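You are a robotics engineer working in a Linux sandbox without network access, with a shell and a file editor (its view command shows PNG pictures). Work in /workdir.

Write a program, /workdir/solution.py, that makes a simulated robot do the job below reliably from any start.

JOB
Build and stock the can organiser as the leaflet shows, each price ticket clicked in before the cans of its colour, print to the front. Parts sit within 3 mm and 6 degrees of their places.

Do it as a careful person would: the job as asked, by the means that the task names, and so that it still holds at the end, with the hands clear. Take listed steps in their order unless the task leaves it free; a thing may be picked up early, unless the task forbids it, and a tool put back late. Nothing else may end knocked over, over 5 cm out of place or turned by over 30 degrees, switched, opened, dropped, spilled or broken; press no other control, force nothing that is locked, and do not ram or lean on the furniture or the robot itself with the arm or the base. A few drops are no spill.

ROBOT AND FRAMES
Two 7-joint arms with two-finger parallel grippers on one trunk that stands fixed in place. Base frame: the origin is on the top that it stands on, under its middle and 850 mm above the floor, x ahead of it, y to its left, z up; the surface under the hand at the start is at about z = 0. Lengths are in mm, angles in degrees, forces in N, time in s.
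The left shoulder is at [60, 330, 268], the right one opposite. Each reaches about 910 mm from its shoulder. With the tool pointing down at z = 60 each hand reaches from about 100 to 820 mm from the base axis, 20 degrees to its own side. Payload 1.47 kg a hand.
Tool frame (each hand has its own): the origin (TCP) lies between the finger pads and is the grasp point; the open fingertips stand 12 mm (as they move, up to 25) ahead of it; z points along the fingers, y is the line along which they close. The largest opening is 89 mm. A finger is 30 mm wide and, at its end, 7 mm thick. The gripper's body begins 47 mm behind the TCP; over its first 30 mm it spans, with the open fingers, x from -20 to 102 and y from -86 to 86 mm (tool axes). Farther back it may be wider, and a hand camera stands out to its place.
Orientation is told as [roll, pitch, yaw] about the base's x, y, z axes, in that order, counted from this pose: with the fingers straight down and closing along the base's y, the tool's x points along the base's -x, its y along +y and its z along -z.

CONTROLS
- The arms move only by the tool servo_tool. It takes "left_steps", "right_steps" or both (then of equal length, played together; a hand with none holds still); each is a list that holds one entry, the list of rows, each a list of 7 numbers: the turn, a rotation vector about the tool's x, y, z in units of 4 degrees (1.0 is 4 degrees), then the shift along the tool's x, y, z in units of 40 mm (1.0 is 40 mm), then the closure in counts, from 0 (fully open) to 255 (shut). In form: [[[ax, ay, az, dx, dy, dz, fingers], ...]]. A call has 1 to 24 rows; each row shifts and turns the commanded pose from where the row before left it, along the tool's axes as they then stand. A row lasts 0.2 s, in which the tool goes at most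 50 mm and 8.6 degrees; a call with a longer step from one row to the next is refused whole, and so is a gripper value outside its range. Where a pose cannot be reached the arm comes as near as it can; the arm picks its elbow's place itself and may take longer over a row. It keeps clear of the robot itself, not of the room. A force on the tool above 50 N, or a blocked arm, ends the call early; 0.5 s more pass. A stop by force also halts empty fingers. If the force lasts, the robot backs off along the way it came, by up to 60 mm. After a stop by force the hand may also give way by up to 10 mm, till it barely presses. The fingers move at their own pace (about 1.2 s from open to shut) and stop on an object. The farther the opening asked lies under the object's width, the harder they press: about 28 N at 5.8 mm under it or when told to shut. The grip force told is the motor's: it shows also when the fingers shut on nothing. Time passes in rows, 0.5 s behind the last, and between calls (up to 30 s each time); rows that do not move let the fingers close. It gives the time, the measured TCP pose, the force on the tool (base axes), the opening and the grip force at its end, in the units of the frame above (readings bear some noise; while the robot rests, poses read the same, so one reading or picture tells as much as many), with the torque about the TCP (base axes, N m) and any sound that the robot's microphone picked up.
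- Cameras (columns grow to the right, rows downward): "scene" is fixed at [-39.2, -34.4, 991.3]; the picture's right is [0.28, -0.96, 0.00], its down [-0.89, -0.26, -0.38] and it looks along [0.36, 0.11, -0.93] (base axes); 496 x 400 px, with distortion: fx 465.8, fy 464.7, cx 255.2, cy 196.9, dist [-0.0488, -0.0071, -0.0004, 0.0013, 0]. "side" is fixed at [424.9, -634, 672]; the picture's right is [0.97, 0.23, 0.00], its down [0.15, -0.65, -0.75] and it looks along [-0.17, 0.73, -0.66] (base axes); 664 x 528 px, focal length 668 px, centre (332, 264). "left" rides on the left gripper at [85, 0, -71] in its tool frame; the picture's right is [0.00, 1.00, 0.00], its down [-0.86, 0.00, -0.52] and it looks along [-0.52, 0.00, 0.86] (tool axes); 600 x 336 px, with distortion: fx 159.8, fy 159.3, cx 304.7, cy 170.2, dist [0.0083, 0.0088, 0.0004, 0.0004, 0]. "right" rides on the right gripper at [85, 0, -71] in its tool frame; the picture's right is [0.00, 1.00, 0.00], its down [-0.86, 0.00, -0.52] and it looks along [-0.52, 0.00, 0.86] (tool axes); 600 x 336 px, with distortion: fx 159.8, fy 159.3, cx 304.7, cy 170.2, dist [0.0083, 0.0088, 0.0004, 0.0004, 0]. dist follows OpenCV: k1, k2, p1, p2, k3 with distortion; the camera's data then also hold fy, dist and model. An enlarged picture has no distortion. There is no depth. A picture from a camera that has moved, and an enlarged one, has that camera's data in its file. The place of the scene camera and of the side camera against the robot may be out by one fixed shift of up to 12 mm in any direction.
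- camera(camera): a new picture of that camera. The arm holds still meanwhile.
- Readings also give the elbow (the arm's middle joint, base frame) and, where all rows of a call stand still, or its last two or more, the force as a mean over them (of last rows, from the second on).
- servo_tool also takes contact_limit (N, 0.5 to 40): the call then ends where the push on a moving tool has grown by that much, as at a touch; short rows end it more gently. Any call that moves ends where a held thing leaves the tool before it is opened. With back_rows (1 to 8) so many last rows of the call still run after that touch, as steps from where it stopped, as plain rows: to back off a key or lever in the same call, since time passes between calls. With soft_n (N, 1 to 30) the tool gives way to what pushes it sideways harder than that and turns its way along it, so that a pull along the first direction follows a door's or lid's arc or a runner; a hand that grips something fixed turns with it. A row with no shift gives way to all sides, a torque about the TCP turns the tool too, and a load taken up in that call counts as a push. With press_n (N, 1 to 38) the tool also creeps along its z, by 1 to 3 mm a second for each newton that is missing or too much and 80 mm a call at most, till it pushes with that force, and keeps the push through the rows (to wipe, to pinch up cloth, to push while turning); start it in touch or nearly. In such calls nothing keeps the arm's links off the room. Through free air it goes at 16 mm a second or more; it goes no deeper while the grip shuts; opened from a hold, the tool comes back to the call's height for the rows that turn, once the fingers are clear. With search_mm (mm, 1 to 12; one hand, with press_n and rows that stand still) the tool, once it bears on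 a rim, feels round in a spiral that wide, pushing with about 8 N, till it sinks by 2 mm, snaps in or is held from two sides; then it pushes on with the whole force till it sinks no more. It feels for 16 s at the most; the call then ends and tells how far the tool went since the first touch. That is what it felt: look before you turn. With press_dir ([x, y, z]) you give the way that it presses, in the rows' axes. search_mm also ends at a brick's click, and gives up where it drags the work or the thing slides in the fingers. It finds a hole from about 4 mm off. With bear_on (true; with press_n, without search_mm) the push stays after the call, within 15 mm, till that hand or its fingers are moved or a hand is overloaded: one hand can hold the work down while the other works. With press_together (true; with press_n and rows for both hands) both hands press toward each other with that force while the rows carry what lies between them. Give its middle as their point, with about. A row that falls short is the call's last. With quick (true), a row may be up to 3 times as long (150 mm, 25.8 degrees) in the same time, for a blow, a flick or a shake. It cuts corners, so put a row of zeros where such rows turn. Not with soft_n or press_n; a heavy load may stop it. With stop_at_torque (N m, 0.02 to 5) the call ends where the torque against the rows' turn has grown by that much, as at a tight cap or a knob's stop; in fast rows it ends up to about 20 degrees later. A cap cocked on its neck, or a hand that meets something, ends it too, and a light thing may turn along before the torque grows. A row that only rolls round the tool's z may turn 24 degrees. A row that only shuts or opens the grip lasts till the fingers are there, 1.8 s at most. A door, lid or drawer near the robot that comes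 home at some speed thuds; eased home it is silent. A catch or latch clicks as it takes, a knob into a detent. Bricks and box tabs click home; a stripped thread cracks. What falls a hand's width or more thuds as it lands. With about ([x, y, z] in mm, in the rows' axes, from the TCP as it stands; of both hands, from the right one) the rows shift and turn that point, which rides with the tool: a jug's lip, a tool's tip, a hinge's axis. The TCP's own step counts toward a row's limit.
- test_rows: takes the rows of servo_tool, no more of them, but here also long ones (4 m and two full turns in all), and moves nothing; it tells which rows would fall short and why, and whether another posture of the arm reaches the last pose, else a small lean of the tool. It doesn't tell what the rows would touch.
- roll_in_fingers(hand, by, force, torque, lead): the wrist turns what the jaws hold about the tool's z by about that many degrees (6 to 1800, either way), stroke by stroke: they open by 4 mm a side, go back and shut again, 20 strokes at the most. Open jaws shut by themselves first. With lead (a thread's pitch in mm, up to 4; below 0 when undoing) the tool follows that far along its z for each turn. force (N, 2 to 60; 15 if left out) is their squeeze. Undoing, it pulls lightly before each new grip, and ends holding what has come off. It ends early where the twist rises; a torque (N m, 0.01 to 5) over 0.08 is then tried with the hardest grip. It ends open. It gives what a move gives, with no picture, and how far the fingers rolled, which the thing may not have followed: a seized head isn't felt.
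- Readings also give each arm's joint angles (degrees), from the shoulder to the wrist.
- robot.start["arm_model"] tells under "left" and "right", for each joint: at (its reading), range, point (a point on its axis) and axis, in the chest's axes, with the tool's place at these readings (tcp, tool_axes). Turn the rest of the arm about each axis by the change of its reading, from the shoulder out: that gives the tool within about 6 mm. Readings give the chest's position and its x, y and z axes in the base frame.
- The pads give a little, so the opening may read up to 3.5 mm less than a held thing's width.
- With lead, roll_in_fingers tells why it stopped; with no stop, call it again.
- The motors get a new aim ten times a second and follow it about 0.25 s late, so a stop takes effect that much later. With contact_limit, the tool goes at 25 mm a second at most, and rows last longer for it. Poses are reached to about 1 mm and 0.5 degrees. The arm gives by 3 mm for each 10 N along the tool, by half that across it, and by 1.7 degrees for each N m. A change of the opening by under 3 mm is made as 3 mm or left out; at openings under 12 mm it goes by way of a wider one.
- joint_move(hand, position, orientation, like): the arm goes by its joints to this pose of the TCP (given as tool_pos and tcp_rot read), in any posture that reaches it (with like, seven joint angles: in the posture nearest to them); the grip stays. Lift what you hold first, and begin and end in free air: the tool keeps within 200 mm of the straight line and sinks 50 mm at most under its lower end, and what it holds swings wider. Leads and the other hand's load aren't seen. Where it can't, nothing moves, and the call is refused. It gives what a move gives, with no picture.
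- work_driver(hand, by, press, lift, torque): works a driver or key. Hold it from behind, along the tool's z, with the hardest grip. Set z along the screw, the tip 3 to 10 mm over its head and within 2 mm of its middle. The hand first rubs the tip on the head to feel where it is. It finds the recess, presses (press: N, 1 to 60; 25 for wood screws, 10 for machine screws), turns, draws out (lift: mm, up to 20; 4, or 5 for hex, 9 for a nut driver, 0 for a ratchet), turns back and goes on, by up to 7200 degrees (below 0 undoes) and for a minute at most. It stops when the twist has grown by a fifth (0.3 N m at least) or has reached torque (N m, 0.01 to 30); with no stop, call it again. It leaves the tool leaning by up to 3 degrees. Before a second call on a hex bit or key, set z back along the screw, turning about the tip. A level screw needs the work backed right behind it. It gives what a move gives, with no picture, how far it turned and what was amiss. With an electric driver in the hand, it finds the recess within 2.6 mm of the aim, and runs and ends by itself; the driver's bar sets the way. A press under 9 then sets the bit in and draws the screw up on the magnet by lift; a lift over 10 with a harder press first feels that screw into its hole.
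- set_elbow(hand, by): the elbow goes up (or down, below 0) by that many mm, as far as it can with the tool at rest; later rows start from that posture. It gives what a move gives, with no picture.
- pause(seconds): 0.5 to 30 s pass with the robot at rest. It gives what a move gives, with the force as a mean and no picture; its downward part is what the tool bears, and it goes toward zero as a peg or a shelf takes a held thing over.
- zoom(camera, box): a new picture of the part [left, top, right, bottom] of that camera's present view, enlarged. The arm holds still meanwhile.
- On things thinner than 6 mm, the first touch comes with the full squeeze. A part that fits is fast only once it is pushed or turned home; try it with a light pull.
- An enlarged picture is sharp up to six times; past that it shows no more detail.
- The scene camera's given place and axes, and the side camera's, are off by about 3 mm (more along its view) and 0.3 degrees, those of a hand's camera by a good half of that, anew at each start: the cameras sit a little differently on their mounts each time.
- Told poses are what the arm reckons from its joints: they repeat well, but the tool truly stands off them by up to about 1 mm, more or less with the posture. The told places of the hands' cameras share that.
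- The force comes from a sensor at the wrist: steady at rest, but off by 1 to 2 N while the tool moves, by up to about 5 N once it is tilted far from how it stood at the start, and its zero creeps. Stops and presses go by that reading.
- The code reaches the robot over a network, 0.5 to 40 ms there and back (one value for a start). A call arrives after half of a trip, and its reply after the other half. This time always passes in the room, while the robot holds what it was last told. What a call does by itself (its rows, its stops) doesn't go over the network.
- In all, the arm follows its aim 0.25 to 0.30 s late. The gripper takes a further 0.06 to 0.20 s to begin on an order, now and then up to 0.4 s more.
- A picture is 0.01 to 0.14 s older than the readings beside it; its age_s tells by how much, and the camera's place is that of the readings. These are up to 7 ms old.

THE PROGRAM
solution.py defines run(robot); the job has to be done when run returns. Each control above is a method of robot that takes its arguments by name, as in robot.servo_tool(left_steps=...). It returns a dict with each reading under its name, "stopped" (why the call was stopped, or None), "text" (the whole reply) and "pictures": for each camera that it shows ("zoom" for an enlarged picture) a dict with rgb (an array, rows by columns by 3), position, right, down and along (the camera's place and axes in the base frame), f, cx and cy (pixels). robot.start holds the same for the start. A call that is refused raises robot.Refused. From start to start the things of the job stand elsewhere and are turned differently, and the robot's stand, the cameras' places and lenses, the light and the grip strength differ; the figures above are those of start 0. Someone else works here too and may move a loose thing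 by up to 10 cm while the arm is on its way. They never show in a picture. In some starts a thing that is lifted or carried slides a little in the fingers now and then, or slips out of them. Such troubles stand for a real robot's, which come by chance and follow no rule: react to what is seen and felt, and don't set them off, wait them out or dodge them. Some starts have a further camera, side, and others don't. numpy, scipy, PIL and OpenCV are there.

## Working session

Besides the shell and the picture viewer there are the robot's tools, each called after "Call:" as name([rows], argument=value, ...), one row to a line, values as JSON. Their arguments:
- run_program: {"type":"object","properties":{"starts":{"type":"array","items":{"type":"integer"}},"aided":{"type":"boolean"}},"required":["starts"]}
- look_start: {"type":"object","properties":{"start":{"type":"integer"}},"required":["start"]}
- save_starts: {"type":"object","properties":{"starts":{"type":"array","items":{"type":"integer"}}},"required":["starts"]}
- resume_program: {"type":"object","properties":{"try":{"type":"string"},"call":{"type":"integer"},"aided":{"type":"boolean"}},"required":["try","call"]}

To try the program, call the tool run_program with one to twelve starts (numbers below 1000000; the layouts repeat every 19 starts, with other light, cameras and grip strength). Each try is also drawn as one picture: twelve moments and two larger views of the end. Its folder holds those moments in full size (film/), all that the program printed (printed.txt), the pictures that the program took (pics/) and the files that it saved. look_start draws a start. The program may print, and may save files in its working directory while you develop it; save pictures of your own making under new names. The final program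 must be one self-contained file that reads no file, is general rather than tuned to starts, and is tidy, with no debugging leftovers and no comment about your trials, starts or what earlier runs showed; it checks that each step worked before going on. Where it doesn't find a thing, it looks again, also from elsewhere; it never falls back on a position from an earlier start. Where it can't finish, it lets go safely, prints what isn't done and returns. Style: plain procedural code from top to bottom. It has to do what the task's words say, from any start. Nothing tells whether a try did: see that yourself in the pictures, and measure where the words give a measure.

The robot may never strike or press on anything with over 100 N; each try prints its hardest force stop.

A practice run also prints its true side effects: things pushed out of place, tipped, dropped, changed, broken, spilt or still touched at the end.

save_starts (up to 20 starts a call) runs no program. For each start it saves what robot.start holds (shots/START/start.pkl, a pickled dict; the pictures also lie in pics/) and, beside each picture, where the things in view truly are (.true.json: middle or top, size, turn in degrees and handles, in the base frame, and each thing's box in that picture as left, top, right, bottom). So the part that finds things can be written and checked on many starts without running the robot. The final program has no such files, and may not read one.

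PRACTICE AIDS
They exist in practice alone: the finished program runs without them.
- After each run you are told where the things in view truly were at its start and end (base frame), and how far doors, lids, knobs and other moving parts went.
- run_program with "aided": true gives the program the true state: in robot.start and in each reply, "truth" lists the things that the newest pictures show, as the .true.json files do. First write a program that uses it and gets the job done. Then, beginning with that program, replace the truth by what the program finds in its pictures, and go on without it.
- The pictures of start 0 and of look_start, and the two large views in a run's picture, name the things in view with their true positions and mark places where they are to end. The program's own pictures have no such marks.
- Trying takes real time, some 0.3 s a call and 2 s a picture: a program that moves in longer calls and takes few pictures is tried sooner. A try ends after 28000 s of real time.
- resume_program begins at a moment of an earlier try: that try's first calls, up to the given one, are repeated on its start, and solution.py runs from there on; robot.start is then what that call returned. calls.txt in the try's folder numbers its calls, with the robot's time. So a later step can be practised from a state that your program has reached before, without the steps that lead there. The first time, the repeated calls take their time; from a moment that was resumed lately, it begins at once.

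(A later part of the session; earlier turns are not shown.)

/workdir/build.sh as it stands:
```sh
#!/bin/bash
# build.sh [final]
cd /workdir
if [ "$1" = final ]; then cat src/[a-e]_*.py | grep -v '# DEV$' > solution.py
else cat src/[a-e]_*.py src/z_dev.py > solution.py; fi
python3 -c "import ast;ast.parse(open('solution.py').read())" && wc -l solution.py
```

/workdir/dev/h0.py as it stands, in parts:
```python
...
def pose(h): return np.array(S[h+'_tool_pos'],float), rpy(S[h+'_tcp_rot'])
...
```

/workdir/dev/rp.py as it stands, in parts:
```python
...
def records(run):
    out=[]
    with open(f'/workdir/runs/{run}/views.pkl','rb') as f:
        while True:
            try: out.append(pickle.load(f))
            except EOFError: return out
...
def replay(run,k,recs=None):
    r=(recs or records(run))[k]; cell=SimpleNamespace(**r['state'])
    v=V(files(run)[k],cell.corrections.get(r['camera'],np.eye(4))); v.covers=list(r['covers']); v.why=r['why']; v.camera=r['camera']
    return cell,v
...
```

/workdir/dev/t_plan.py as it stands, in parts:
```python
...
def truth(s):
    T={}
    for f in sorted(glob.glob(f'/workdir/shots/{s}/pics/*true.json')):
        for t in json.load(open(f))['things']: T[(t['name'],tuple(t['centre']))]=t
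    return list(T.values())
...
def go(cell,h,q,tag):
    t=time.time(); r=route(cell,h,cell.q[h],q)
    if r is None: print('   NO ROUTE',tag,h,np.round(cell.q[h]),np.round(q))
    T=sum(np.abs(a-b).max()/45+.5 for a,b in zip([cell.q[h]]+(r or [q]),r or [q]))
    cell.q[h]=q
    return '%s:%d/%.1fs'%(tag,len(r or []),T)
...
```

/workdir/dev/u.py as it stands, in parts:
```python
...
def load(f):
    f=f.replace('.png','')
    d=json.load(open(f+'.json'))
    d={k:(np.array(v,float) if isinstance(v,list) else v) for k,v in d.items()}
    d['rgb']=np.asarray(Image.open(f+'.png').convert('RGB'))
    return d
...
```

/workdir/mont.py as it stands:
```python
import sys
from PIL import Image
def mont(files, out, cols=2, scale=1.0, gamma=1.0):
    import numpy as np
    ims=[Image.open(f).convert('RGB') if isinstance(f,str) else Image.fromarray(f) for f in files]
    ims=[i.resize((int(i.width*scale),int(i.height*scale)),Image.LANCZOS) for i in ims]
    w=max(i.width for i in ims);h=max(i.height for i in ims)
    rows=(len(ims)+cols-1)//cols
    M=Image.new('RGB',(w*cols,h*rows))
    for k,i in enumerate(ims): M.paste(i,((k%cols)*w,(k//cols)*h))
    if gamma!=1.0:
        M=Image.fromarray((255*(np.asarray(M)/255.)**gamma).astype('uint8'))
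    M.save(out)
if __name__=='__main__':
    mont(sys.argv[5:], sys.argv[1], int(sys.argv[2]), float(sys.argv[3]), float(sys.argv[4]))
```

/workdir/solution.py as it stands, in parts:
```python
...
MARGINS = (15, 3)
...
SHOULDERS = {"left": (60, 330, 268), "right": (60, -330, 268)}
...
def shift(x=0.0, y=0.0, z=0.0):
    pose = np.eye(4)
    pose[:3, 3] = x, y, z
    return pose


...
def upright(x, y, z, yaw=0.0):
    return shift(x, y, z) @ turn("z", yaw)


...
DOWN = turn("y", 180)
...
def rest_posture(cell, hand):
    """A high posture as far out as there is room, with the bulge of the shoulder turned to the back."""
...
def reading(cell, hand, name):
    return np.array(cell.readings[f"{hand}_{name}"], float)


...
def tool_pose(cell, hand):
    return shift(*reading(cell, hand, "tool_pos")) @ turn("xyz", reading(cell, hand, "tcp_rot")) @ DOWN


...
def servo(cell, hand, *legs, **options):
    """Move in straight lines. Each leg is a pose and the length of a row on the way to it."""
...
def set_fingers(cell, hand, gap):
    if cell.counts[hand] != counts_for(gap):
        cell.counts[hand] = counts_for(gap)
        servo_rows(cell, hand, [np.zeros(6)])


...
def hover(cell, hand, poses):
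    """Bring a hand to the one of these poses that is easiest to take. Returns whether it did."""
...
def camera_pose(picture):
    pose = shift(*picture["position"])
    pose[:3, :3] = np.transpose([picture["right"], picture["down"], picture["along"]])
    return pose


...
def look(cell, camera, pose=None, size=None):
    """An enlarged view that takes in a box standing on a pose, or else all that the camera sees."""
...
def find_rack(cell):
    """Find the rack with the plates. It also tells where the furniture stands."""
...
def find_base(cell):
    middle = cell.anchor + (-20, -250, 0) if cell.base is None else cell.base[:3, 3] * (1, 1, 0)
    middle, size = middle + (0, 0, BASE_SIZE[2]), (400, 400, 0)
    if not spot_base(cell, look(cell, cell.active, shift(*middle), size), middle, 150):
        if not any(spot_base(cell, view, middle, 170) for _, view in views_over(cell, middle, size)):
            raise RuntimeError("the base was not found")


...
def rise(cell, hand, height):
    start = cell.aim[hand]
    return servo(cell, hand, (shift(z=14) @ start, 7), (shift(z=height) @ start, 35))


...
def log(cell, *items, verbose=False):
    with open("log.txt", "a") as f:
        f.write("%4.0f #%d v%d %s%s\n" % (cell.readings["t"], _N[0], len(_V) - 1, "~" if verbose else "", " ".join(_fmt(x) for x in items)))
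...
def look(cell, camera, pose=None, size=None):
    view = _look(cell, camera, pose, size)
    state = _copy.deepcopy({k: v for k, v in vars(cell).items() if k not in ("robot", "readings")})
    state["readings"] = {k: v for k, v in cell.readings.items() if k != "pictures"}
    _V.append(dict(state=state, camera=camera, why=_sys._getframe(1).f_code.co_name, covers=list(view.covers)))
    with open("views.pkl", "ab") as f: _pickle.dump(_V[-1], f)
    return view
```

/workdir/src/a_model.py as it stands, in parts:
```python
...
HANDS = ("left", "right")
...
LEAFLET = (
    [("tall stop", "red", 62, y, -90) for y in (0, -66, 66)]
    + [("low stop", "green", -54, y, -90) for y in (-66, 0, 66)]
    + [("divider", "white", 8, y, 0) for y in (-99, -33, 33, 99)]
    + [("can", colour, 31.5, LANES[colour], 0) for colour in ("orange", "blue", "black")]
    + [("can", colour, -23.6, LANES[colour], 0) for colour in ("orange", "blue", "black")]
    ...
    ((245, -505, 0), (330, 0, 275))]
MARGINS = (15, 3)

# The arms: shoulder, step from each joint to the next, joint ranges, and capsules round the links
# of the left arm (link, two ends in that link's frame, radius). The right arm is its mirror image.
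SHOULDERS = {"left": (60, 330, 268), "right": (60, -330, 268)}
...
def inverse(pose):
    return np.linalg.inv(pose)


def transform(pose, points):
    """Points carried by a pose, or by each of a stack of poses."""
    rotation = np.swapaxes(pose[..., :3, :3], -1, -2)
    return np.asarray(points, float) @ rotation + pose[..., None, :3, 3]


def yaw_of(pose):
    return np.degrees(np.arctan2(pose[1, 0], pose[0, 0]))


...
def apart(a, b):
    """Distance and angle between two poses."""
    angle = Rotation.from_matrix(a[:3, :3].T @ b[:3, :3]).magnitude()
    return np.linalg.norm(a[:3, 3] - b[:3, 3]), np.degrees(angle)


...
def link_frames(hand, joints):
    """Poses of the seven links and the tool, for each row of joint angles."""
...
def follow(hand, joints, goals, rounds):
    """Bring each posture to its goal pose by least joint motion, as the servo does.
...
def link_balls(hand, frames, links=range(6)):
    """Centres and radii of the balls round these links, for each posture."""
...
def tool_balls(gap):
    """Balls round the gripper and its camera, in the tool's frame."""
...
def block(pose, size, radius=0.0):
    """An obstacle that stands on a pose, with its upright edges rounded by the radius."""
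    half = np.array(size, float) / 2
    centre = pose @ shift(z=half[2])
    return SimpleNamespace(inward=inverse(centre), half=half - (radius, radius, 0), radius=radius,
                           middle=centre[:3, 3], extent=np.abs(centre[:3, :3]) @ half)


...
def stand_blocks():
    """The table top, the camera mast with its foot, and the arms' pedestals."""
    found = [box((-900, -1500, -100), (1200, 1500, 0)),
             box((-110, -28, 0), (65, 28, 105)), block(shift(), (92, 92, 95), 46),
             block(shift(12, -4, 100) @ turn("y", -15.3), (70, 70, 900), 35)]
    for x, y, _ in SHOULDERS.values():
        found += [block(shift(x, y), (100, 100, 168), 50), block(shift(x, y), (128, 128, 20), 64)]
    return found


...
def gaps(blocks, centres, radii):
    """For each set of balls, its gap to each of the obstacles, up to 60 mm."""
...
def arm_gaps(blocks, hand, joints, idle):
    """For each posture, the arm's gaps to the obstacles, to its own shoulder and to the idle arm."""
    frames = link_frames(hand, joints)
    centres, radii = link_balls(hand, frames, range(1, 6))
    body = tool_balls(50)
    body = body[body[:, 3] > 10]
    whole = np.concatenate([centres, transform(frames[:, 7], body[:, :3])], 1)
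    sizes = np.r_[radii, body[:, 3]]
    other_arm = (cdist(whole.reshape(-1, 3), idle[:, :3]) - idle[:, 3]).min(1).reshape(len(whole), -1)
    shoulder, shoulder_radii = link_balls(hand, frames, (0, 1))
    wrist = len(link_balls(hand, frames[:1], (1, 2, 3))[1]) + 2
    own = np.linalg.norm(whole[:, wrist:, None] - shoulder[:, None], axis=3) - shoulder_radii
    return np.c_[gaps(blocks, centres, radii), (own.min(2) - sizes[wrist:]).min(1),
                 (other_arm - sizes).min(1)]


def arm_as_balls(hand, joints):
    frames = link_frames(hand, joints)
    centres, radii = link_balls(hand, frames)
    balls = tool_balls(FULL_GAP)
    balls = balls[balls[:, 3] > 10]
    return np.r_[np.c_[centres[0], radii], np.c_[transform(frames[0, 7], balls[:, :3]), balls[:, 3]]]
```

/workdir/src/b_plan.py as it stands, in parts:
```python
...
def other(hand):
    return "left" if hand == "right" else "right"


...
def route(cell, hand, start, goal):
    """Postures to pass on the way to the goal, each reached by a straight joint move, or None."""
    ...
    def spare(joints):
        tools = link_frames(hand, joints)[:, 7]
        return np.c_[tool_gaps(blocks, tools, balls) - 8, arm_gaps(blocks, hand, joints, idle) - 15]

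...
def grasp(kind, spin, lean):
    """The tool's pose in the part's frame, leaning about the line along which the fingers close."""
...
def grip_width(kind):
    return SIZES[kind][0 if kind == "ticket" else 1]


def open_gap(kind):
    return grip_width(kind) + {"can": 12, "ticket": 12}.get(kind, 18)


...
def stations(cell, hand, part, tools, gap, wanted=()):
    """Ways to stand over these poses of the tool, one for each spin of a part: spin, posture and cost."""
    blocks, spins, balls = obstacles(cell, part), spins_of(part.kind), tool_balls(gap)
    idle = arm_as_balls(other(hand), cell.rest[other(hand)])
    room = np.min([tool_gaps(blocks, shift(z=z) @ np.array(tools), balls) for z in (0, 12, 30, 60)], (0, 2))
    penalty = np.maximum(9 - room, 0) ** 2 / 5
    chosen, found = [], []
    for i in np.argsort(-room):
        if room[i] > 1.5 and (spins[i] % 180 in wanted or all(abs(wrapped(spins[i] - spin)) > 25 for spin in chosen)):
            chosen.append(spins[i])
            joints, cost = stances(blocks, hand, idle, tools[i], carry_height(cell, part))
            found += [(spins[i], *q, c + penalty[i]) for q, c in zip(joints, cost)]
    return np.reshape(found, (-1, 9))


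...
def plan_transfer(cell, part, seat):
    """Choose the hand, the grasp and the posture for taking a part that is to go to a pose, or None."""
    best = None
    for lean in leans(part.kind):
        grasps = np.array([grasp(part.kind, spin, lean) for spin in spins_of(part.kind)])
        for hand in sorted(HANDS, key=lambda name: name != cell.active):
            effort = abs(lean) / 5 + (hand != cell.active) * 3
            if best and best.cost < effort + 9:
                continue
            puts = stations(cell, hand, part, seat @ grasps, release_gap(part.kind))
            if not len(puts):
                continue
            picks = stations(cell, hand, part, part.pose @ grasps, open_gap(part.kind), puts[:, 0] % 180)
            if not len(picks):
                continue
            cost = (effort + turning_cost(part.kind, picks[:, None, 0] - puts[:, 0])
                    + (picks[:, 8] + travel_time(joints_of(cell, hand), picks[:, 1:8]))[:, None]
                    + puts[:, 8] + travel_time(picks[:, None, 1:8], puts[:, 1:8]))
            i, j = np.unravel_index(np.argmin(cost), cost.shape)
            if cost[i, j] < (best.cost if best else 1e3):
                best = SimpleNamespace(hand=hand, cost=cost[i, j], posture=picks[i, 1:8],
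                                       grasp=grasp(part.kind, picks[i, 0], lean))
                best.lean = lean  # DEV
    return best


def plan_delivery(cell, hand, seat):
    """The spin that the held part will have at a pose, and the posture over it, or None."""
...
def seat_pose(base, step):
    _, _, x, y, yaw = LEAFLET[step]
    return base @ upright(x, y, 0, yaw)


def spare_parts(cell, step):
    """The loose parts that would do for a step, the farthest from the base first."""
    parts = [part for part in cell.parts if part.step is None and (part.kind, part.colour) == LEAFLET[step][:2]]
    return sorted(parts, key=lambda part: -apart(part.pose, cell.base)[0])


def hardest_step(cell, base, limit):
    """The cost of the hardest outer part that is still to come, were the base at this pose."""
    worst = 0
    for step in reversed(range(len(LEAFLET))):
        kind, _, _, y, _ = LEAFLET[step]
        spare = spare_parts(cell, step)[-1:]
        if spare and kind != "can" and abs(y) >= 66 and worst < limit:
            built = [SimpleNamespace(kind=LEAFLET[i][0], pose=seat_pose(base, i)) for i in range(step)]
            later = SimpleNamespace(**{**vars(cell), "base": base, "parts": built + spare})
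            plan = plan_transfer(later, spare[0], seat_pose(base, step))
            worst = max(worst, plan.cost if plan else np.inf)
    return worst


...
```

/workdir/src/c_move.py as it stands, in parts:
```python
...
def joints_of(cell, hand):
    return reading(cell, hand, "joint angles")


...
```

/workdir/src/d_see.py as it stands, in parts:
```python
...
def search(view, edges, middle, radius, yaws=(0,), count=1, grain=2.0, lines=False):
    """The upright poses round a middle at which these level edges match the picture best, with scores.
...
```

```bash
cd /workdir && grep -A30 -E '^#77 ' runs/017_start31/replies.txt | cut -c1-260 | grep -vE 'elbow|chest|right_' | head -14; sed -n 1,200p runs/017_start31/log.txt | sed -n '28,44p' | cut -c1-150; grep -B3 -A22 "17 ticket" runs/017_start37/log.txt | cut -c1-150 | head -30
```

```text
#77 servo_tool {'left_steps': [[[5.656556510356568e-35, 0.0, 2.459681312998195e-18, 0.08914949061405042, 0.004930222993487073, 0.0, 255], [5.656556510356568e-35, 0.0, 2.459681312998195e-18, 0.08914949061405042, 0.004930222993487073, -1.9469556193018559e-38, 25
t: 88.2
left_tool_pos: [300.5, 283.0, 92.1]
left_tcp_rot: [-0.3, -2.0, 3.3]
left_contact_force: [9.4, -0.7, 1.4]
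left_wrist_torque: [-0.09, -0.65, 0.01]
left_finger_gap: 4.0
left_finger_force: 26.0
left_joint angles: [17.3, -35.7, -7.9, 173.1, -7.4, 40.6, -160.3]
left joints allow a turn about the tool's z of: [60.0, -310.0]
#78 servo_tool {'left_steps': [[[0.0, 0.0, 0.0, 0.0, 0.0, 0.0, 209]]]}
t: 89.8
left_tool_pos: [300.5, 283.1, 92.0]
left_tcp_rot: [-0.4, -1.9, 3.4]
  72 #65 v19 ~  let go (0.20 0.20 0.60)
  76 #69 v20   check <0.4 0.5 0.0|179.9> 0.36 1.0 true d(0.10 0.80 1.4) yaw 0 tilt 0
  76 #69 v20    slide 0 inf
  76 #69 v20    slide 25 inf
  76 #69 v20    slide -25 12.7
  81 #73 v21   seen <319.3 283.6 17.1|-176.8> 1.0 (0.51 0.43) true d(-0.30 0.20 1.4) yaw 0 tilt 0
  83 #74 v21 ~   off (-0.20 -0.10 0.63)
  86 #76 v21 ~  grip 4.0 (-0.20 -0.40 0.30)
  88 #77 v21   slid (-18.4 -0.40 4.3) (9.4 -0.70 1.4)
  88 #77 v21 ~  let go (9.4 -0.70 1.4)
  92 #81 v22   base <308.2 220.5 16.8|94.0> moved (4.2 0.79) 0.30
  94 #83 v23 base spotted <319.6 221.3 17.0|94.2> (0.89 0.47 0.52)
  94 #83 v23 1 tall stop red left lean 0 cost 4.5
 101 #87 v24   seen <244.3 464.7 15.4|-90.1> 1.0 (0.12 0.04) true d(-0.30 -0.70 1.1) yaw 0 tilt 0
 102 #88 v24 ~   off (-0.15 0.07 -0.26)
 106 #90 v24 ~  grip 4.0 (0.00 0.40 0.10)
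 111 #94 v25 ~  base <319.8 221.3 16.7|94.1> moved (0.38 0.06) 0.77
 560 #429 v83 ~  seated (0.45 0.97 3.4)
 560 #429 v83 ~  let go (0.90 2.4 -1.2)
 564 #433 v84   check <0.0 0.6 0.0|0.1> -0.32 1.0 true d(-5.5 -26.4 8.7) yaw 0 tilt 0
 564 #433 v84 17 ticket orange left lean 7 cost 27.5
 582 #442 v85   seen <197.9 -270.7 16.0|-92.2> 1.0 (1.6 0.26) 
 582 #442 v85 ~  print False (0.29 0.40)
 583 #443 v85 ~   off (0.00 0.34 71.7)
 584 #444 v85 GRIP FAILED <192.4 -270.5 164.6|-2.1> 59.2
 586 #445 v85 17 ticket orange left lean 7 cost 19.4
 592 #449 v86   seen <198.5 -270.8 16.0|-92.2> 1.0 (0.61 0.05) 
 592 #449 v86 ~  print False (0.27 0.37)
 594 #450 v86 ~   off (0.10 -0.67 1.1)
 598 #452 v86 ~  grip 48.0 (0.20 0.40 0.40)
 606 #458 v87 ~  base <232.6 45.5 17.1|-103.1> moved (2.8 0.15) 0.69
 607 #460 v88   load 
 609 #461 v88 ~   off (0.14 0.28 0.75)
 611 #462 v88   down 0.65 (-1.1 -1.6 -0.90) (snap)
 611 #462 v88 ~  seated (-0.06 -0.62 0.65)
 611 #462 v88 ~  let go (-1.1 -1.6 -0.90)
 615 #466 v89   check <0.4 0.0 0.0|-0.4> 0.27 0.96 true d(-5.8 -25.4 5.9) yaw 0 tilt 0
 615 #466 v89 18 ticket black left lean 0 cost 12.1
 622 #472 v90   seen <200.3 -198.5 16.0|-92.2> 0.92 (0.46 0.13) 
 622 #472 v90 ~  print True (1.7 0.32)
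 624 #473 v90 ~   off (0.30 -0.84 0.00)
 629 #475 v90 ~  grip 48.0 (0.50 0.10 0.20)
 638 #481 v91 ~  base <232.3 45.3 16.8|-103.2> moved (0.51 0.03) 0.78
 640 #483 v92   load 
 641 #484 v92 ~   off (-0.10 -0.37 0.42)
 643 #485 v92   down 1.9 (1.4 1.6 -1.4) (snap)
 643 #485 v92 ~  seated (0.30 0.23 1.9)
```

```bash
cd /workdir && cat > dev/t_fail.py <<'EOF'
exec(open('/workdir/dev/rp.py').read())
def parse(run,n,hand):
    import re
    t=open(f'/workdir/runs/{run}/replies.txt').read().split(f'#{n} ')[1]
    return np.array(json.loads(re.search(hand+r'_joint angles: (\[.*?\])',t).group(1)))
def show(cell,hand,q,idle_q):
    idle=arm_as_balls(other(hand),idle_q)
    fr=link_frames(hand,q); c,r=link_balls(hand,fr,range(1,6)); tb=tool_balls(60); tc=transform(fr[:,7],tb[:,:3])
    d=cdist(c[0],idle[:,:3])-idle[:,3]-r[:,None]; i,j=np.unravel_index(d.argmin(),d.shape)
    d2=cdist(tc[0],idle[:,:3])-idle[:,3]-tb[:,3:]; i2,j2=np.unravel_index(d2.argmin(),d2.shape)
    st=stand_blocks()
    print(np.round(q,1),'tcp',np.round(fr[0,7,:3,3]),'arm-idle %.0f'%d.min(),c[0,i].round(),idle[j].round(),'tool-idle %.0f'%d2.min(),tb[i2].round(),idle[j2].round(),'stand',gaps(st,c,r)[0].round(),gaps(st,tc,tb[:,3])[0].round())
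R=records('017_start21'); cell,v=replay('017_start21',86,R)
cell.readings['left_joint angles']=parse('017_start21',447,'left'); iq=parse('017_start21',447,'right'); cell.readings['right_joint angles']=iq; cell.active='left'
print(iq)
part=spare_parts(cell,17)[0]
plan=plan_transfer(cell,part,seat_pose(cell.base,17)); print(plan.hand,plan.lean,plan.cost)
show(cell,'left',plan.posture,iq); print(route(cell,'left',joints_of(cell,'left'),plan.posture))
for n in (441,443,449,451): 
    print(n,end=' '); show(cell,'left',parse('017_start37',n,'left'),parse('017_start37',n,'right'))
R=records('017_start4'); cell,v=replay('017_start4',87,R)
for h in HANDS: cell.readings[h+'_joint angles']=parse('017_start4',486,h)
part=spare_parts(cell,17)[0]
for spin in (0,180):
    cell.held['right']=SimpleNamespace(part=part,in_hand=inverse(grasp('ticket',spin,0)))
    p=plan_delivery(cell,'right',seat_pose(cell.base,17)); 
    if p: show(cell,'right',p[1],joints_of(cell,'left')); print(route(cell,'right',joints_of(cell,'right'),p[1]))
print(joints_of(cell,'left'))
EOF
python3 dev/t_fail.py; awk '/^#443 /,/^#444 /' runs/017_start37/replies.txt | tail -3 | cut -c1-400
```

```text
[  80.4  -10.2 -103.4   85.2   -2.3   94.8 -128.3]
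left 7 23.464968278132705
[ 89.8  31.5 -13.3  80.6   0.1  67.1  78.5] tcp [ 194. -280.  195.] arm-idle 42 [ 168. -280.  412.] [  56. -353.  396.   50.] tool-idle 23 [-42.   0. -93.  16.] [  70. -332.  268.   50.] stand [60. 60. 60. 60. 54. 60. 60. 60.] [60. 60. 60. 60. 60. 60. 60. 60.]
[array([ 89.79,  31.54, -13.33,  80.62,   0.07,  67.14,  78.54])]
441 [ 91.4  28.9 -15.   85.    0.4  65.3  75.6] tcp [ 193. -268.  195.] arm-idle 48 [ 166. -267.  412.] [  57. -353.  396.   50.] tool-idle 31 [-42.   0. -93.  16.] [  70. -331.  268.   50.] stand [60. 60. 60. 60. 54. 60. 60. 60.] [60. 60. 60. 60. 60. 60. 60. 60.]
443 [ 91.2  30.8 -14.5  87.    0.6  61.5  76.4] tcp [ 192. -271.  165.] arm-idle 37 [ 173. -270.  316.] [  70. -331.  268.   50.] tool-idle 26 [ -42.    0. -106.   16.] [  70. -331.  268.   50.] stand [60. 60. 60. 60. 54. 60. 60. 60.] [60. 60. 60. 60. 60. 60. 60. 60.]
449 [ 88.6  35.5 -11.2  91.2  -0.5  52.3  77.8] tcp [ 193. -271.   95.] arm-idle 26 [ 171. -271.  279.] [  70. -331.  268.   50.] tool-idle 27 [   0.    0. -200.   42.] [  70. -331.  268.   50.] stand [60. 60. 60. 60. 54. 60. 60. 60.] [60. 60. 60. 60. 60. 60. 36. 60.]
451 [ 88.2  38.7 -10.7  92.5  -0.3  47.9  78.1] tcp [ 194. -270.   58.] arm-idle 23 [ 167. -270.  275.] [  70. -331.  268.   50.] tool-idle 25 [   0.    0. -200.   42.] [  70. -331.  268.   50.] stand [60. 60. 60. 60. 54. 60. 47. 60.] [35. 60. 60. 60. 60. 60. 34. 60.]
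[  81.3   27.5   -3.3   85.4    1.6   67.1 -103.9] tcp [177. 262. 195.] arm-idle 55 [177. 262. 414.] [ 58. 346. 397.  50.] tool-idle 7 [ 97.   0. -84.  17.] [ 70. 331. 268.  50.] stand [60. 60. 60. 60. 60. 60. 54. 60.] [60. 60. 60. 60. 57. 60. 60. 60.]
[array([  81.32,   27.5 ,   -3.27,   85.41,    1.64,   67.13, -103.88])]
[  81.4   -7.   -67.3   85.2    1.    94.8 -130.8]
chest position: [-0.0, -0.1, 267.8]
chest axes: [[1.0, 0.0, 0.0], [0.0, 1.0, 0.0], [0.0, 0.0, 1.0]]
#444 servo_tool {'left_steps': [[[-8.102982734146217e-19, 1.1043592643970545e-17, -4.4360577698324986e-18, -0.01218693434051477, 0.0, 0.09925461516413218, 85], [-8.102982734146217e-19, 1.1043592643970545e-17, -4.4360577698324986e-18, -0.01218693434051477, -9.389018822016413e-21, 0.09925461516413218, 85], [-8.102982
```

```bash
cd /workdir && awk '/^#443 /,/^#444 /' runs/017_start37/replies.txt | grep -vE '^(right_|chest|#444)' | cut -c1-300; cat > dev/x_probe.py <<'EOF'


def run(robot):
    cell = SimpleNamespace(robot=robot, readings=dict(robot.start), heard=[], parts=[], base=None, anchor=None,
                           margin=MARGINS[0], active="right", corrections={},
                           held=dict.fromkeys(HANDS), counts=dict.fromkeys(HANDS, 0))
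    cell.aim = {hand: tool_pose(cell, hand) for hand in HANDS}
    cell.mounts = {hand: inverse(cell.aim[hand]) @ camera_pose(robot.start["pictures"][hand]) for hand in HANDS}
    raised = cell.aim["right"].copy()
    raised[[0, 2], 3] = 380, 370
    servo(cell, "right", (raised, 45))
    find_rack(cell)
    cell.rest = {hand: rest_posture(cell, hand) for hand in HANDS}
    find_base(cell)
    out = []
    # push test
    base = cell.base
    def tb():
        look(cell, "scene", cell.base, (300, 300, 0))
        th = cell.readings["truth"]; th = th["things"] if isinstance(th, dict) else th
        return [(t["centre"], t["yaw"]) for t in th if "base" in t["name"]]
    half = abs(base[0, 0]) * 95 + abs(base[0, 1]) * 113
    x, y = base[0, 3] - half - 30, base[1, 3]
    log(cell, "base", base, tb())
    if hover(cell, "right", [upright(x, y, 180, 0) @ DOWN, upright(x, y, 180, 180) @ DOWN]):
        set_fingers(cell, "right", 0)
        g = cell.aim["right"].copy(); g[2, 3] = 24.5 + 4
        servo(cell, "right", (shift(z=20) @ g, 30), (g, 5))
        for i in range(12):
            st = servo(cell, "right", (shift(3) @ cell.aim["right"], 1))
            log(cell, "push", i, tool_pose(cell, "right")[:3, 3], reading(cell, "right", "contact_force"), st)
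            if st: break
        log(cell, "base", tb())
        servo(cell, "right", (shift(-15) @ cell.aim["right"], 5))
        rise(cell, "right", 200)
        set_fingers(cell, "right", 60)
    for hand, side in (("right", 1), ("left", -1)):
        set_fingers(cell, hand, 60)
        for z in (170, 260):
            for yaw in (0, 90, 180, 270):
                p = upright(290, side * 250, z + 40, yaw) @ DOWN
                if not hover(cell, hand, [p]): continue
                if z < 200 and hand == "left": continue
                d = (np.array(SHOULDERS[other(hand)]) - p[:3, 3]) * (1, 1, 0); d /= np.linalg.norm(d)
                first = p[:3, :3].T @ (d * 40)
                loc = p[:3, :3].T @ (d * 6)
                rows = [[0, 0, 0, *(first / 40), 0]] + [[0, 0, 0, *(loc / 40), 0]] * 23
                rows = [[*map(float, r[:6]), cell.counts[hand]] for r in rows]
                r = robot.test_rows(**{hand + "_steps": [rows]})
                out.append(dict(hand=hand, q=joints_of(cell, hand), idle=joints_of(cell, other(hand)), p=p, d=d, text=r["text"]))
                log(cell, hand, z, yaw, r["text"][:330].replace("\n", " "))
    with open("probe.pkl", "wb") as f: _pickle.dump(out, f)
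EOF
./build.sh && cat dev/x_probe.py >> solution.py
```

```text
#443 servo_tool {'left_steps': [[[0.005722814362404618, -3.4668840952478716e-15, -0.046608582710322796, 0.005299602173446516, 0.04030136099693493, 0.0006507093258264262, 85], [-2.4308948202438652e-18, 3.3130777931911635e-17, -1.3308173309497496e-17, -0.10257336403266587, 0.0, 0.8353930109647814, 85]
t: 583.4
left_tool_pos: [192.7, -270.2, 165.6]
left_tcp_rot: [-0.1, 7.0, 177.9]
left_contact_force: [0.3, -0.1, -0.4]
left_wrist_torque: [0.03, 0.04, 0.01]
left_finger_gap: 59.2
left_finger_force: 0.1
left_joint angles: [91.2, 30.8, -14.5, 87.0, 0.6, 61.5, 76.4]
left_elbow: [69.1, 136.1, 494.0]
left hand out of reach, approached as far as the arm can: row 2 (row 2: the arm would meet the other arm; short by 4.0 mm and 0.0 degrees)
left joints allow a turn about the tool's z of: [50.0, 0.0]
1442 solution.py
```

Call:
run_program(starts=[0], aided=true)

```text
start 0: the program ran to its end; ended at 97 s after 70 calls; force stops 0; side effects: none; picture: runs/018_start0/film.png
truly, at the start (base frame, mm): organiser base middle [287.0, 57.0, 9.0], turned -89.0 degrees; lane divider middle [355.0, 391.0, 39.0], turned 0.0 degrees; lane divider middle [355.0, 335.0, 39.0], turned 0.0 degrees; lane divider middle [355.0, 279.0, 39.0], turned 0.0 degrees; lane divider middle [355.0, 223.0, 39.0], turned 0.0 degrees; low stop middle [205.0, 379.0, 31.0], turned -90.0 degrees; low stop middle [205.0, 307.0, 31.0], turned -90.0 degrees; low stop middle [205.0, 235.0, 31.0], turned -90.0 degrees; tall stop middle [250.0, 379.0, 49.0], turned -90.0 degrees; tall stop middle [250.0, 307.0, 49.0], turned -90.0 degrees; tall stop middle [250.0, 235.0, 49.0], turned -90.0 degrees; stout can middle [285.0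, -274.0, 72.0], turned 4.0 degrees; stout can middle [375.0, -124.0, 72.0], turned -21.0 degrees; pale ale can middle [276.0, -130.0, 72.0], turned 29.0 degrees; pale ale can middle [380.0, -196.0, 72.0], turned 4.0 degrees; pilsner can middle [280.0, -202.0, 72.0], turned 54.0 degrees
truly, at the end (base frame, mm): organiser base middle [301.0, 57.0, 9.0], turned -89.0 degrees; lane divider middle [355.0, 391.0, 39.0], turned 0.0 degrees; lane divider middle [355.0, 335.0, 39.0], turned 0.0 degrees; lane divider middle [355.0, 279.0, 39.0], turned 0.0 degrees; lane divider middle [355.0, 223.0, 39.0], turned 0.0 degrees; low stop middle [205.0, 379.0, 31.0], turned -90.0 degrees; low stop middle [205.0, 307.0, 31.0], turned -90.0 degrees; low stop middle [205.0, 235.0, 31.0], turned -90.0 degrees; tall stop middle [250.0, 379.0, 49.0], turned -90.0 degrees; tall stop middle [250.0, 307.0, 49.0], turned -90.0 degrees; tall stop middle [250.0, 235.0, 49.0], turned -90.0 degrees; stout can middle [285.0, -274.0, 72.0], turned 4.0 degrees; stout can middle [375.0, -124.0, 72.0], turned -21.0 degrees; pale ale can middle [276.0, -130.0, 72.0], turned 29.0 degrees; pale ale can middle [380.0, -196.0, 72.0], turned 4.0 degrees; pilsner can middle [280.0, -202.0, 72.0], turned 54.0 degrees
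```

```bash
cd /workdir && cut -c1-420 runs/018_start0/log.txt
```

```text
   2 #3 v0 rack right <308.7 306.1 16.0|-0.1> 0.51 0.75
   4 #5 v1 base spotted <286.8 56.6 17.8|0.4> (0.82 0.62 0.61)
   4 #6 v2 base <286.8 56.6 17.8|0.4> (((287.0 57.0 9.0) -89.0))
  17 #13 v2 push 0 (164.5 56.6 28.5) (-0.10 -0.20 -0.10) None
  18 #14 v2 push 1 (166.5 57.1 28.4) (0.00 0.00 0.20) None
  19 #15 v2 push 2 (170.4 56.8 28.5) (-0.20 -0.30 0.10) None
  20 #16 v2 push 3 (172.7 56.7 28.3) (-0.10 0.00 -0.20) None
  21 #17 v2 push 4 (175.6 56.3 28.1) (-0.20 -0.30 0.20) None
  22 #18 v2 push 5 (176.6 56.6 28.2) (-4.3 0.20 0.60) None
  23 #19 v2 push 6 (176.6 56.6 28.2) (-9.6 -1.8 2.8) None
  24 #20 v2 push 7 (179.3 56.8 27.8) (-10.8 -1.0 2.1) None
  26 #21 v2 push 8 (182.8 56.8 28.3) (-9.3 1.2 0.10) None
  27 #22 v2 push 9 (185.3 56.9 27.8) (-10.4 -0.40 2.1) None
  28 #23 v2 push 10 (186.1 56.6 28.4) (-13.7 -1.2 3.4) None
  29 #24 v2 push 11 (191.5 57.0 28.1) (-10.4 -0.60 2.0) None
  29 #25 v3 base (((301.0 57.0 9.0) -89.0))
  36 #30 v3 right 170 0 right hand would fall short: row 7, 8, 9, 10, 11, 12, 13, 14, 15, 16, 17, 18, 19, 20, 21, 22, 23, 24 (row 7: the arm would meet the other arm; short by 6.0 mm and 0.0 degrees; no clear posture reaches the last pose from here)
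  42 #31 v3 right 170 90 right hand would fall short: row 11, 12, 13, 14, 15, 16, 17, 18, 19, 20, 21, 22, 23, 24 (row 11: the arm would meet the other arm; short by 6.0 mm and 0.0 degrees; no clear posture reaches the last pose from here)
  45 #32 v3 right 170 180 right hand would fall short: row 14, 15, 16, 17, 18, 19, 20, 21, 22, 23, 24 (row 14: the arm would meet the other arm; short by 5.0 mm and 0.0 degrees; no clear posture reaches the last pose from here)
  48 #33 v3 right 170 270 right hand would fall short: row 11, 12, 13, 14, 15, 16, 17, 18, 19, 20, 21, 22, 23, 24 (row 11: the arm would meet the other arm; short by 6.0 mm and 0.0 degrees; no clear posture reaches the last pose from here)
  50 #34 v3 right 260 0 right hand would fall short: row 12, 13, 14, 15, 16, 17, 18, 19, 20, 21, 22, 23, 24 (row 12: the arm would meet the other arm; short by 6.0 mm and 0.0 degrees; no clear posture reaches the last pose from here)
  56 #35 v3 right 260 90 right hand would fall short: row 16, 17, 18, 19, 20, 21, 22, 23, 24 (row 16: the arm would meet the other arm; short by 6.0 mm and 0.0 degrees; no clear posture reaches the last pose from here)
  59 #36 v3 right 260 180 right hand would fall short: row 16, 17, 18, 19, 20, 21, 22, 23, 24 (row 16: the arm would meet the other arm; short by 6.0 mm and 0.0 degrees; no clear posture reaches the last pose from here)
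  62 #37 v3 right 260 270 right hand would fall short: row 16, 17, 18, 19, 20, 21, 22, 23, 24 (row 16: the arm would meet the other arm; short by 6.0 mm and 0.0 degrees; no clear posture reaches the last pose from here)
  88 #52 v3 left 260 0 left hand would fall short: row 13, 14, 15, 16, 17, 18, 19, 20, 21, 22, 23, 24 (row 13: the arm would meet the other arm; short by 3.0 mm and 0.0 degrees; no clear posture reaches the last pose from here)
  91 #54 v3 left 260 90 left hand would fall short: row 16, 17, 18, 19, 20, 21, 22, 23, 24 (row 16: the arm would meet the other arm; short by 5.0 mm and 0.0 degrees; no clear posture reaches the last pose from here)
  94 #56 v3 left 260 180 left hand would fall short: row 18, 19, 20, 21, 22, 23, 24 (row 18: the arm would meet the other arm; short by 6.0 mm and 0.0 degrees; no clear posture reaches the last pose from here)
  97 #58 v3 left 260 270 left hand would fall short: row 16, 17, 18, 19, 20, 21, 22, 23, 24 (row 16: the arm would meet the other arm; short by 5.0 mm and 0.0 degrees; no clear posture reaches the last pose from here)
```

```bash
cd /workdir && cat > dev/t_probe.py <<'EOF'
exec(open('/workdir/dev/rp.py').read())
import re
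for o in pickle.load(open('runs/018_start0/probe.pkl','rb')):
    n=int(re.search(r'short: row (\d+)',o['text']).group(1)); sh=float(re.search(r'short by ([\d.]+)',o['text']).group(1))
    hand=o['hand']; q=o['q'][None]
    for dist in np.linspace(0,40+6*(n-1)-sh,8): q,_,_=follow(hand,q,shift(*(o['d']*dist))@o['p'],3)
    idle=arm_as_balls(other(hand),o['idle'])
    fr=link_frames(hand,q); c,r=link_balls(hand,fr,range(1,6)); tb=tool_balls(60); tc=transform(fr[:,7],tb[:,:3])
    d=cdist(c[0],idle[:,:3])-idle[:,3]-r[:,None]; i,j=np.unravel_index(d.argmin(),d.shape)
    d2=cdist(tc[0],idle[:,:3])-idle[:,3]-tb[:,3:]; i2,j2=np.unravel_index(d2.argmin(),d2.shape)
    print(hand,round(yaw_of(o['p']@DOWN)),'tcp',fr[0,7,:3,3].round(),'arm %.0f'%d.min(),c[0,i].round(),idle[j,:3].round(),'tool %.0f'%d2.min(),tb[i2].round(),idle[j2,:3].round())
EOF
python3 dev/t_probe.py
```

```text
right 0 tcp [224. 273. 210.] arm 81 [224. 273. 462.] [ 86. 348. 530.] tool 19 [ 97.   0. -84.  17.] [ 70. 332. 268.]
right 90 tcp [201. 281. 210.] arm 60 [201. 281. 462.] [ 86. 348. 530.] tool 24 [  0.  60. -45.  15.] [ 70. 332. 268.]
right 180 tcp [183. 287. 210.] arm 43 [183. 287. 462.] [ 86. 348. 530.] tool 25 [-42.   0. -93.  16.] [ 70. 332. 268.]
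right -90 tcp [201. 281. 210.] arm 60 [201. 281. 462.] [ 86. 348. 530.] tool 24 [  0. -60. -45.  15.] [ 70. 332. 268.]
right 0 tcp [196. 283. 300.] arm 20 [196. 283. 552.] [195. 314. 655.] tool 9 [ 97.   0. -84.  17.] [ 57. 346. 397.]
right 90 tcp [173. 291. 300.] arm 0 [173. 291. 552.] [102. 345. 562.] tool 18 [   0.    0. -200.   42.] [ 86. 348. 530.]
right 180 tcp [173. 291. 300.] arm 0 [173. 291. 552.] [102. 345. 562.] tool 18 [   0.    0. -200.   42.] [ 86. 348. 530.]
right -90 tcp [173. 291. 300.] arm 0 [173. 291. 552.] [102. 345. 562.] tool 18 [   0.    0. -200.   42.] [ 86. 348. 530.]
left 0 tcp [ 187. -286.  300.] arm 56 [ 187. -286.  552.] [  99. -402.  554.] tool 9 [ 97.   0. -84.  17.] [  56. -353.  396.]
left 90 tcp [ 172. -291.  300.] arm 42 [ 172. -291.  519.] [  84. -390.  524.] tool 22 [ 5. 38. 10.  4.] [  70. -332.  268.]
left 180 tcp [ 162. -295.  300.] arm 33 [ 162. -295.  519.] [  84. -390.  524.] tool 20 [-42.   0. -93.  16.] [  56. -353.  396.]
left -90 tcp [ 172. -291.  300.] arm 42 [ 172. -291.  519.] [  84. -390.  524.] tool 22 [ -5. -38.  10.   4.] [  70. -332.  268.]
```

```bash
cd /workdir && cat dev/t_plan.py; ls dev shots | head -70 | tr '\n' ' '; nproc; free -g | head -2
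```

```text
import os,sys,pickle,json,glob,time
import numpy as np
exec(open('/workdir/src/a_model.py').read()+open('/workdir/src/b_plan.py').read())
sys.path.insert(0,'/workdir')
from dev.u import SH
def joints_of(cell,h): return cell.q[h]
def reading(cell,h,k): return cell.gap[h]
def truth(s):
    T={}
    for f in sorted(glob.glob(f'/workdir/shots/{s}/pics/*true.json')):
        for t in json.load(open(f))['things']: T[(t['name'],tuple(t['centre']))]=t
    return list(T.values())
KIND={'lane divider':('divider','white'),'low stop':('low stop','green'),'tall stop':('tall stop','red'),'stout can':('can','black'),'pale ale can':('can','orange'),'pilsner can':('can','blue')}
def make(s):
    d=pickle.load(open(f'/workdir/shots/{s}/start.pkl','rb'))
    cell=SimpleNamespace(q={h:np.array(d[h+'_joint angles']) for h in HANDS},gap={h:88.7 for h in HANDS},held={h:None for h in HANDS},parts=[],active='left')
    for t in truth(s):
        if t['name']=='organiser base': cell.base=upright(*t['centre'][:2],18,t['yaw']+90)
        else:
            k,c=KIND[t['name']]; cell.parts.append(SimpleNamespace(kind=k,colour=c,pose=upright(*t['centre'][:2],16,t['yaw'] if k!='can' else 0),done=False,step=None))
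    dx,dy=SH[s]
    if sum(p.kind=='can' for p in cell.parts)<6: cell.parts.append(SimpleNamespace(kind='can',colour='blue',pose=upright(380+dx,-279+dy,16),done=False,step=None))
    for c,y in (('blue',-135),('black',-207),('orange',-279)): cell.parts.append(SimpleNamespace(kind='ticket',colour=c,pose=upright(200+dx,y+dy,16,-90),done=False,step=None))
    dv=[p for p in cell.parts if p.kind=='divider']
    cell.rack=upright(*np.mean([p.pose[:2,3] for p in dv],0),16,yaw_of(dv[0].pose))@shift(-47)
    cell.anchor=np.array([*cell.rack[:2,3],0]); cell.margin=15
    return cell
def go(cell,h,q,tag):
    t=time.time(); r=route(cell,h,cell.q[h],q)
    if r is None: print('   NO ROUTE',tag,h,np.round(cell.q[h]),np.round(q))
    T=sum(np.abs(a-b).max()/45+.5 for a,b in zip([cell.q[h]]+(r or [q]),r or [q]))
    cell.q[h]=q
    return '%s:%d/%.1fs'%(tag,len(r or []),T)
if __name__=='__main__':
  for s in map(int,sys.argv[1:]):
    cell=make(s); t0=time.time()
    cell.rest={h:rest_posture(cell,h) for h in HANDS}
    print('layout',s,'rack',np.round(cell.rack[:2,3]-SH[s]),round(yaw_of(cell.rack)),'base',np.round(cell.base[:2,3]),round(yaw_of(cell.base)))
    go(cell,'right',cell.rest['right'],'park'),go(cell,'left',cell.rest['left'],'park')
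    t=time.time()
    dx=best_slide(cell)
    print('  slide',dx,'%.1f'%(time.time()-t)); cell.base=shift(dx)@cell.base
    for kind,col,x,y,yaw in LEAFLET:
        seat=cell.base@upright(x,y,0,yaw); t=time.time()
        c=[p for p in cell.parts if (p.kind,p.colour)==(kind,col) and not p.done]
        part=max(c,key=lambda p:apart(p.pose,cell.base)[0])
        for cell.margin in MARGINS:
            pl=plan_transfer(cell,part,seat)
            if pl: break
        if cell.margin<15: print('  tight',kind,col)
        if pl is None: print('  FAIL',kind,col,np.round(part.pose[:2,3]),np.round(seat[:2,3])); part.pose=seat; part.done=True; continue
        t=time.time()-t; h=pl.hand; txt=''
        if h!=cell.active: txt+=go(cell,cell.active,cell.rest[cell.active],'park'); cell.active=h
        cell.gap[h]=open_gap(kind)
        txt+=' '+go(cell,h,pl.pick,'pick')
        cell.held[h]=SimpleNamespace(part=part,in_hand=inverse(pl.grasp)); cell.gap[h]=grip_width(kind)
        txt+=' '+go(cell,h,pl.put,'put')
        if (pl.cost>22 or abs(pl.lean)>30 or kind=='ticket' and os.environ.get('T')): print('  %-9s %-6s %-5s lean %3d spin %4d cost %.1f'%(kind,col,h,pl.lean,pl.spin,pl.cost),txt,'%.1f'%t)
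        cell.held[h]=None; part.pose=seat; part.done=True
dev: h0.py h1.py k0.py k1.py ov.py rp.py t_fail.py t_plan.py t_probe.py t_tick.py u.py vz.py x1.py x2.py x3.py x_probe.py  shots: 0 1 10 11 12 13 14 15 16 17 18 2 3 4 5 6 7 8 9 2
               total        used        free      shared  buff/cache   available
Mem:               3           0           3           0           0           3
```

```bash
cd /workdir && python3 - <<'EOF'
import re
p='src/a_model.py'; s=open(p).read()
s=s.replace('''MARGINS = (15, 3)
''','''MARGINS = (15, 3)
# The robot refuses to come nearer to itself than about this.
SELF_MARGIN = 22
''')
s=s.replace('''    return np.c_[gaps(blocks, centres, radii), (own.min(2) - sizes[wrist:]).min(1),
                 (other_arm - sizes).min(1)]''','''    return np.c_[gaps(blocks, centres, radii), (own.min(2) - sizes[wrist:]).min(1) - SELF_MARGIN / 2,
                 (other_arm - sizes).min(1) - SELF_MARGIN]''')
s=s.replace("block(shift(x, y), (100, 100, 168), 50), block(shift(x, y), (128, 128, 20), 64)]","block(shift(x, y), (130, 130, 168), 65), block(shift(x, y), (150, 150, 30), 75)]")
open(p,'w').write(s)
p='src/b_plan.py'; s=open(p).read()
s=s.replace('''            found += [(spins[i], *q, c + penalty[i]) for q, c in zip(joints, cost)]
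''','''            found += [(spins[i], *q, c + penalty[i]) for q, c in zip(joints, cost)
                      if all(np.abs(q - failed).max() > 12 for failed in cell.failed[hand])]
''')
s=s.replace('''                best = SimpleNamespace(hand=hand, cost=cost[i, j], posture=picks[i, 1:8],
                                       grasp=grasp(part.kind, picks[i, 0], lean))
                best.lean = lean  # DEV
''','''                best = SimpleNamespace(part=part, hand=hand, cost=cost[i, j], posture=picks[i, 1:8],
                                       grasp=grasp(part.kind, picks[i, 0], lean), stopover=None)
                best.lean, best.put, best.spin = lean, puts[j, 1:8], picks[i, 0] - puts[j, 0]  # DEV
''')
s=s.replace('''def hardest_step(''','''def imagine(cell, **changes):
    return SimpleNamespace(**{**vars(cell), **changes})


def plan_stopover(cell, part, seat):
    """Plan to bring a part to a vacated slot from which it can be taken to its seat, or None."""
    for slot in [pose for kind, pose in cell.vacated if kind == part.kind]:
        if all(apart(slot, item.pose)[0] > 30 for item in cell.parts):
            moved = SimpleNamespace(kind=part.kind, pose=slot)
            later = imagine(cell, parts=[moved if item is part else item for item in cell.parts])
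            plan = plan_transfer(later, moved, seat) and plan_transfer(cell, part, slot)
            if plan:
                plan.stopover = slot
                return plan
    return None


def plan_step(cell, step):
    """Plan the next move for a step, with as much room to the furniture as can be had, or None."""
    for cell.margin in MARGINS:
        for planner in (plan_transfer, plan_stopover):
            for part in spare_parts(cell, step):
                plan = planner(cell, part, seat_pose(cell.base, step))
                if plan:
                    return plan
    return None


def hardest_step(''')
s=s.replace('''            later = SimpleNamespace(**{**vars(cell), "base": base, "parts": built + spare})
            plan = plan_transfer(later, spare[0], seat_pose(base, step))''','''            plan = plan_transfer(imagine(cell, base=base, parts=built + spare), spare[0], seat_pose(base, step))''')
open(p,'w').write(s)
p='dev/t_plan.py'; s=open(p).read()
s=s.replace("parts=[],active='left')","parts=[],active='left',failed={h:[] for h in HANDS},vacated=[])")
s=s.replace("def truth(s):","def log(cell,*a,**k): print('    ',*[round(x,1) if isinstance(x,float) else x for x in a],end=';')\ndef truth(s):")
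s=s[:s.index("    for kind,col,x,y,yaw in LEAFLET:")]+'''    step=0
    while step<len(LEAFLET):
        kind,col=LEAFLET[step][:2]; seat=seat_pose(cell.base,step); t=time.time()
        pl=plan_step(cell,step)
        if cell.margin<15: print('  tight',kind,col)
        if pl is None:
            part=spare_parts(cell,step)[0]; print('  FAIL',kind,col,np.round(part.pose[:2,3]),np.round(seat[:2,3])); part.pose=seat; part.step=step; step+=1; continue
        t=time.time()-t; h=pl.hand; txt=''; part=pl.part
        if h!=cell.active: txt+=go(cell,cell.active,cell.rest[cell.active],'park'); cell.active=h
        cell.gap[h]=open_gap(kind)
        txt+=' '+go(cell,h,pl.posture,'pick')
        cell.held[h]=SimpleNamespace(part=part,in_hand=inverse(pl.grasp)); cell.gap[h]=grip_width(kind)
        txt+=' '+go(cell,h,pl.put,'put')
        if (pl.cost>24 or abs(pl.lean)>30 or pl.stopover is not None or kind=='ticket' and os.environ.get('T')): print('  %-9s %-6s %-5s lean %3d spin %4d cost %.1f'%(kind,col,h,pl.lean,pl.spin,pl.cost),txt,'%.1f'%t,'STOPOVER' if pl.stopover is not None else '')
        cell.held[h]=None; cell.vacated.append((kind,part.pose))
        if pl.stopover is not None: part.pose=pl.stopover
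        else: part.pose=seat; part.step=step; step+=1
'''
open(p,'w').write(s)
EOF
export OMP_NUM_THREADS=1 OPENBLAS_NUM_THREADS=1; (timeout 560 python3 dev/t_plan.py 0 1 2 3 4 5 6 7 8 9 > /tmp/p1.txt 2>&1 & timeout 560 python3 dev/t_plan.py 10 11 12 13 14 15 16 17 18 > /tmp/p2.txt 2>&1; wait); cat /tmp/p1.txt /tmp/p2.txt | sed 's/  */ /g' | cut -c1-200
```

```text
layout 0 rack [308. 307.] 0 base [287. 57.] 1
 slide 0 10.4; slide 0 1.3
 ticket orange left lean -10 spin 0 cost 10.4 pick:1/4.6s put:1/1.4s 2.5 STOPOVER
layout 1 rack [296. 308.] -3 base [266. 48.] -4
 slide 0 10.7; slide 0 2.1
 low stop green left lean -45 spin 180 cost 27.4 park:2/3.3s pick:2/3.2s put:1/3.0s 2.8 
 tight low stop green
 FAIL low stop green [197. 386.] [217. 118.]
 ticket orange left lean -10 spin 0 cost 13.7 park:1/2.0s pick:2/5.5s put:1/1.4s 3.9 STOPOVER
layout 2 rack [312. 308.] 3 base [252. 72.] -95
 slide 0 12.3; slide 0 2.5
 ticket orange right lean -20 spin 0 cost 13.1 pick:1/1.8s put:1/1.0s 5.3 STOPOVER
layout 3 rack [294. 310.] 4 base [284. 253.] 2
 slide 0 inf; slide 25 28.8; slide -25 inf; slide 45 20.3; slide 45 5.0
layout 4 rack [308. 307.] 0 base [259. 265.] 2
 slide 0 inf; slide 25 inf; slide -25 inf; slide 45 inf; slide -45 inf; slide 70 21.0; slide 70 3.2
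layout 5 rack [308. 312.] -3 base [240. 96.] 6
 slide 0 13.8; slide 0 2.1
layout 6 rack [315. 318.] -3 base [330. 260.] -4
 slide 0 18.9; slide 0 2.0
layout 7 rack [314. 311.] 2 base [316. 103.] 3
 slide 0 10.7; slide 0 1.8
layout 8 rack [308. 307.] 0 base [256. 259.] 3
 slide 0 inf; slide 25 inf; slide -25 inf; slide 45 inf; slide -45 inf; slide 70 22.1; slide 70 2.7
layout 9 rack [296. 307.] -5 base [266. 151.] -3
 slide 0 29.2; slide 25 28.6; slide -25 29.6; slide 45 28.3; slide -45 27.8; slide 0 14.1
 low stop green left lean 45 spin 180 cost 32.2 park:1/2.9s pick:3/4.2s put:2/7.3s 0.9 
layout 10 rack [308. 307.] 0 base [292. 208.] -3
 slide 0 28.2; slide 25 19.4; slide 25 5.9
layout 11 rack [291. 306.] -1 base [326. 107.] -3
 slide 0 10.7; slide 0 1.6
layout 12 rack [302. 314.] 0 base [322. 221.] 93
 slide 0 inf; slide 25 inf; slide -25 18.7; slide -25 2.9
layout 13 rack [308. 307.] 0 base [254. 233.] 98
 slide 0 13.8; slide 0 2.5
layout 14 rack [308. 307.] 0 base [334. 101.] -1
 slide 0 13.8; slide 0 1.9
layout 15 rack [301. 312.] 1 base [357. 263.] -1
 slide 0 12.6; slide 0 1.4
layout 16 rack [308. 307.] 0 base [265. 246.] 88
 slide 0 18.0; slide 0 3.0
layout 17 rack [308. 307.] 0 base [286. 256.] 0
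 slide 0 inf; slide 25 27.3; slide -25 inf; slide 45 19.4; slide 45 4.5
layout 18 rack [309. 315.] -5 base [233. 45.] -103
 slide 0 12.2; slide 0 3.1
 ticket orange left lean -10 spin 0 cost 13.7 park:2/3.8s pick:1/5.0s put:1/1.4s 5.1 STOPOVER
```

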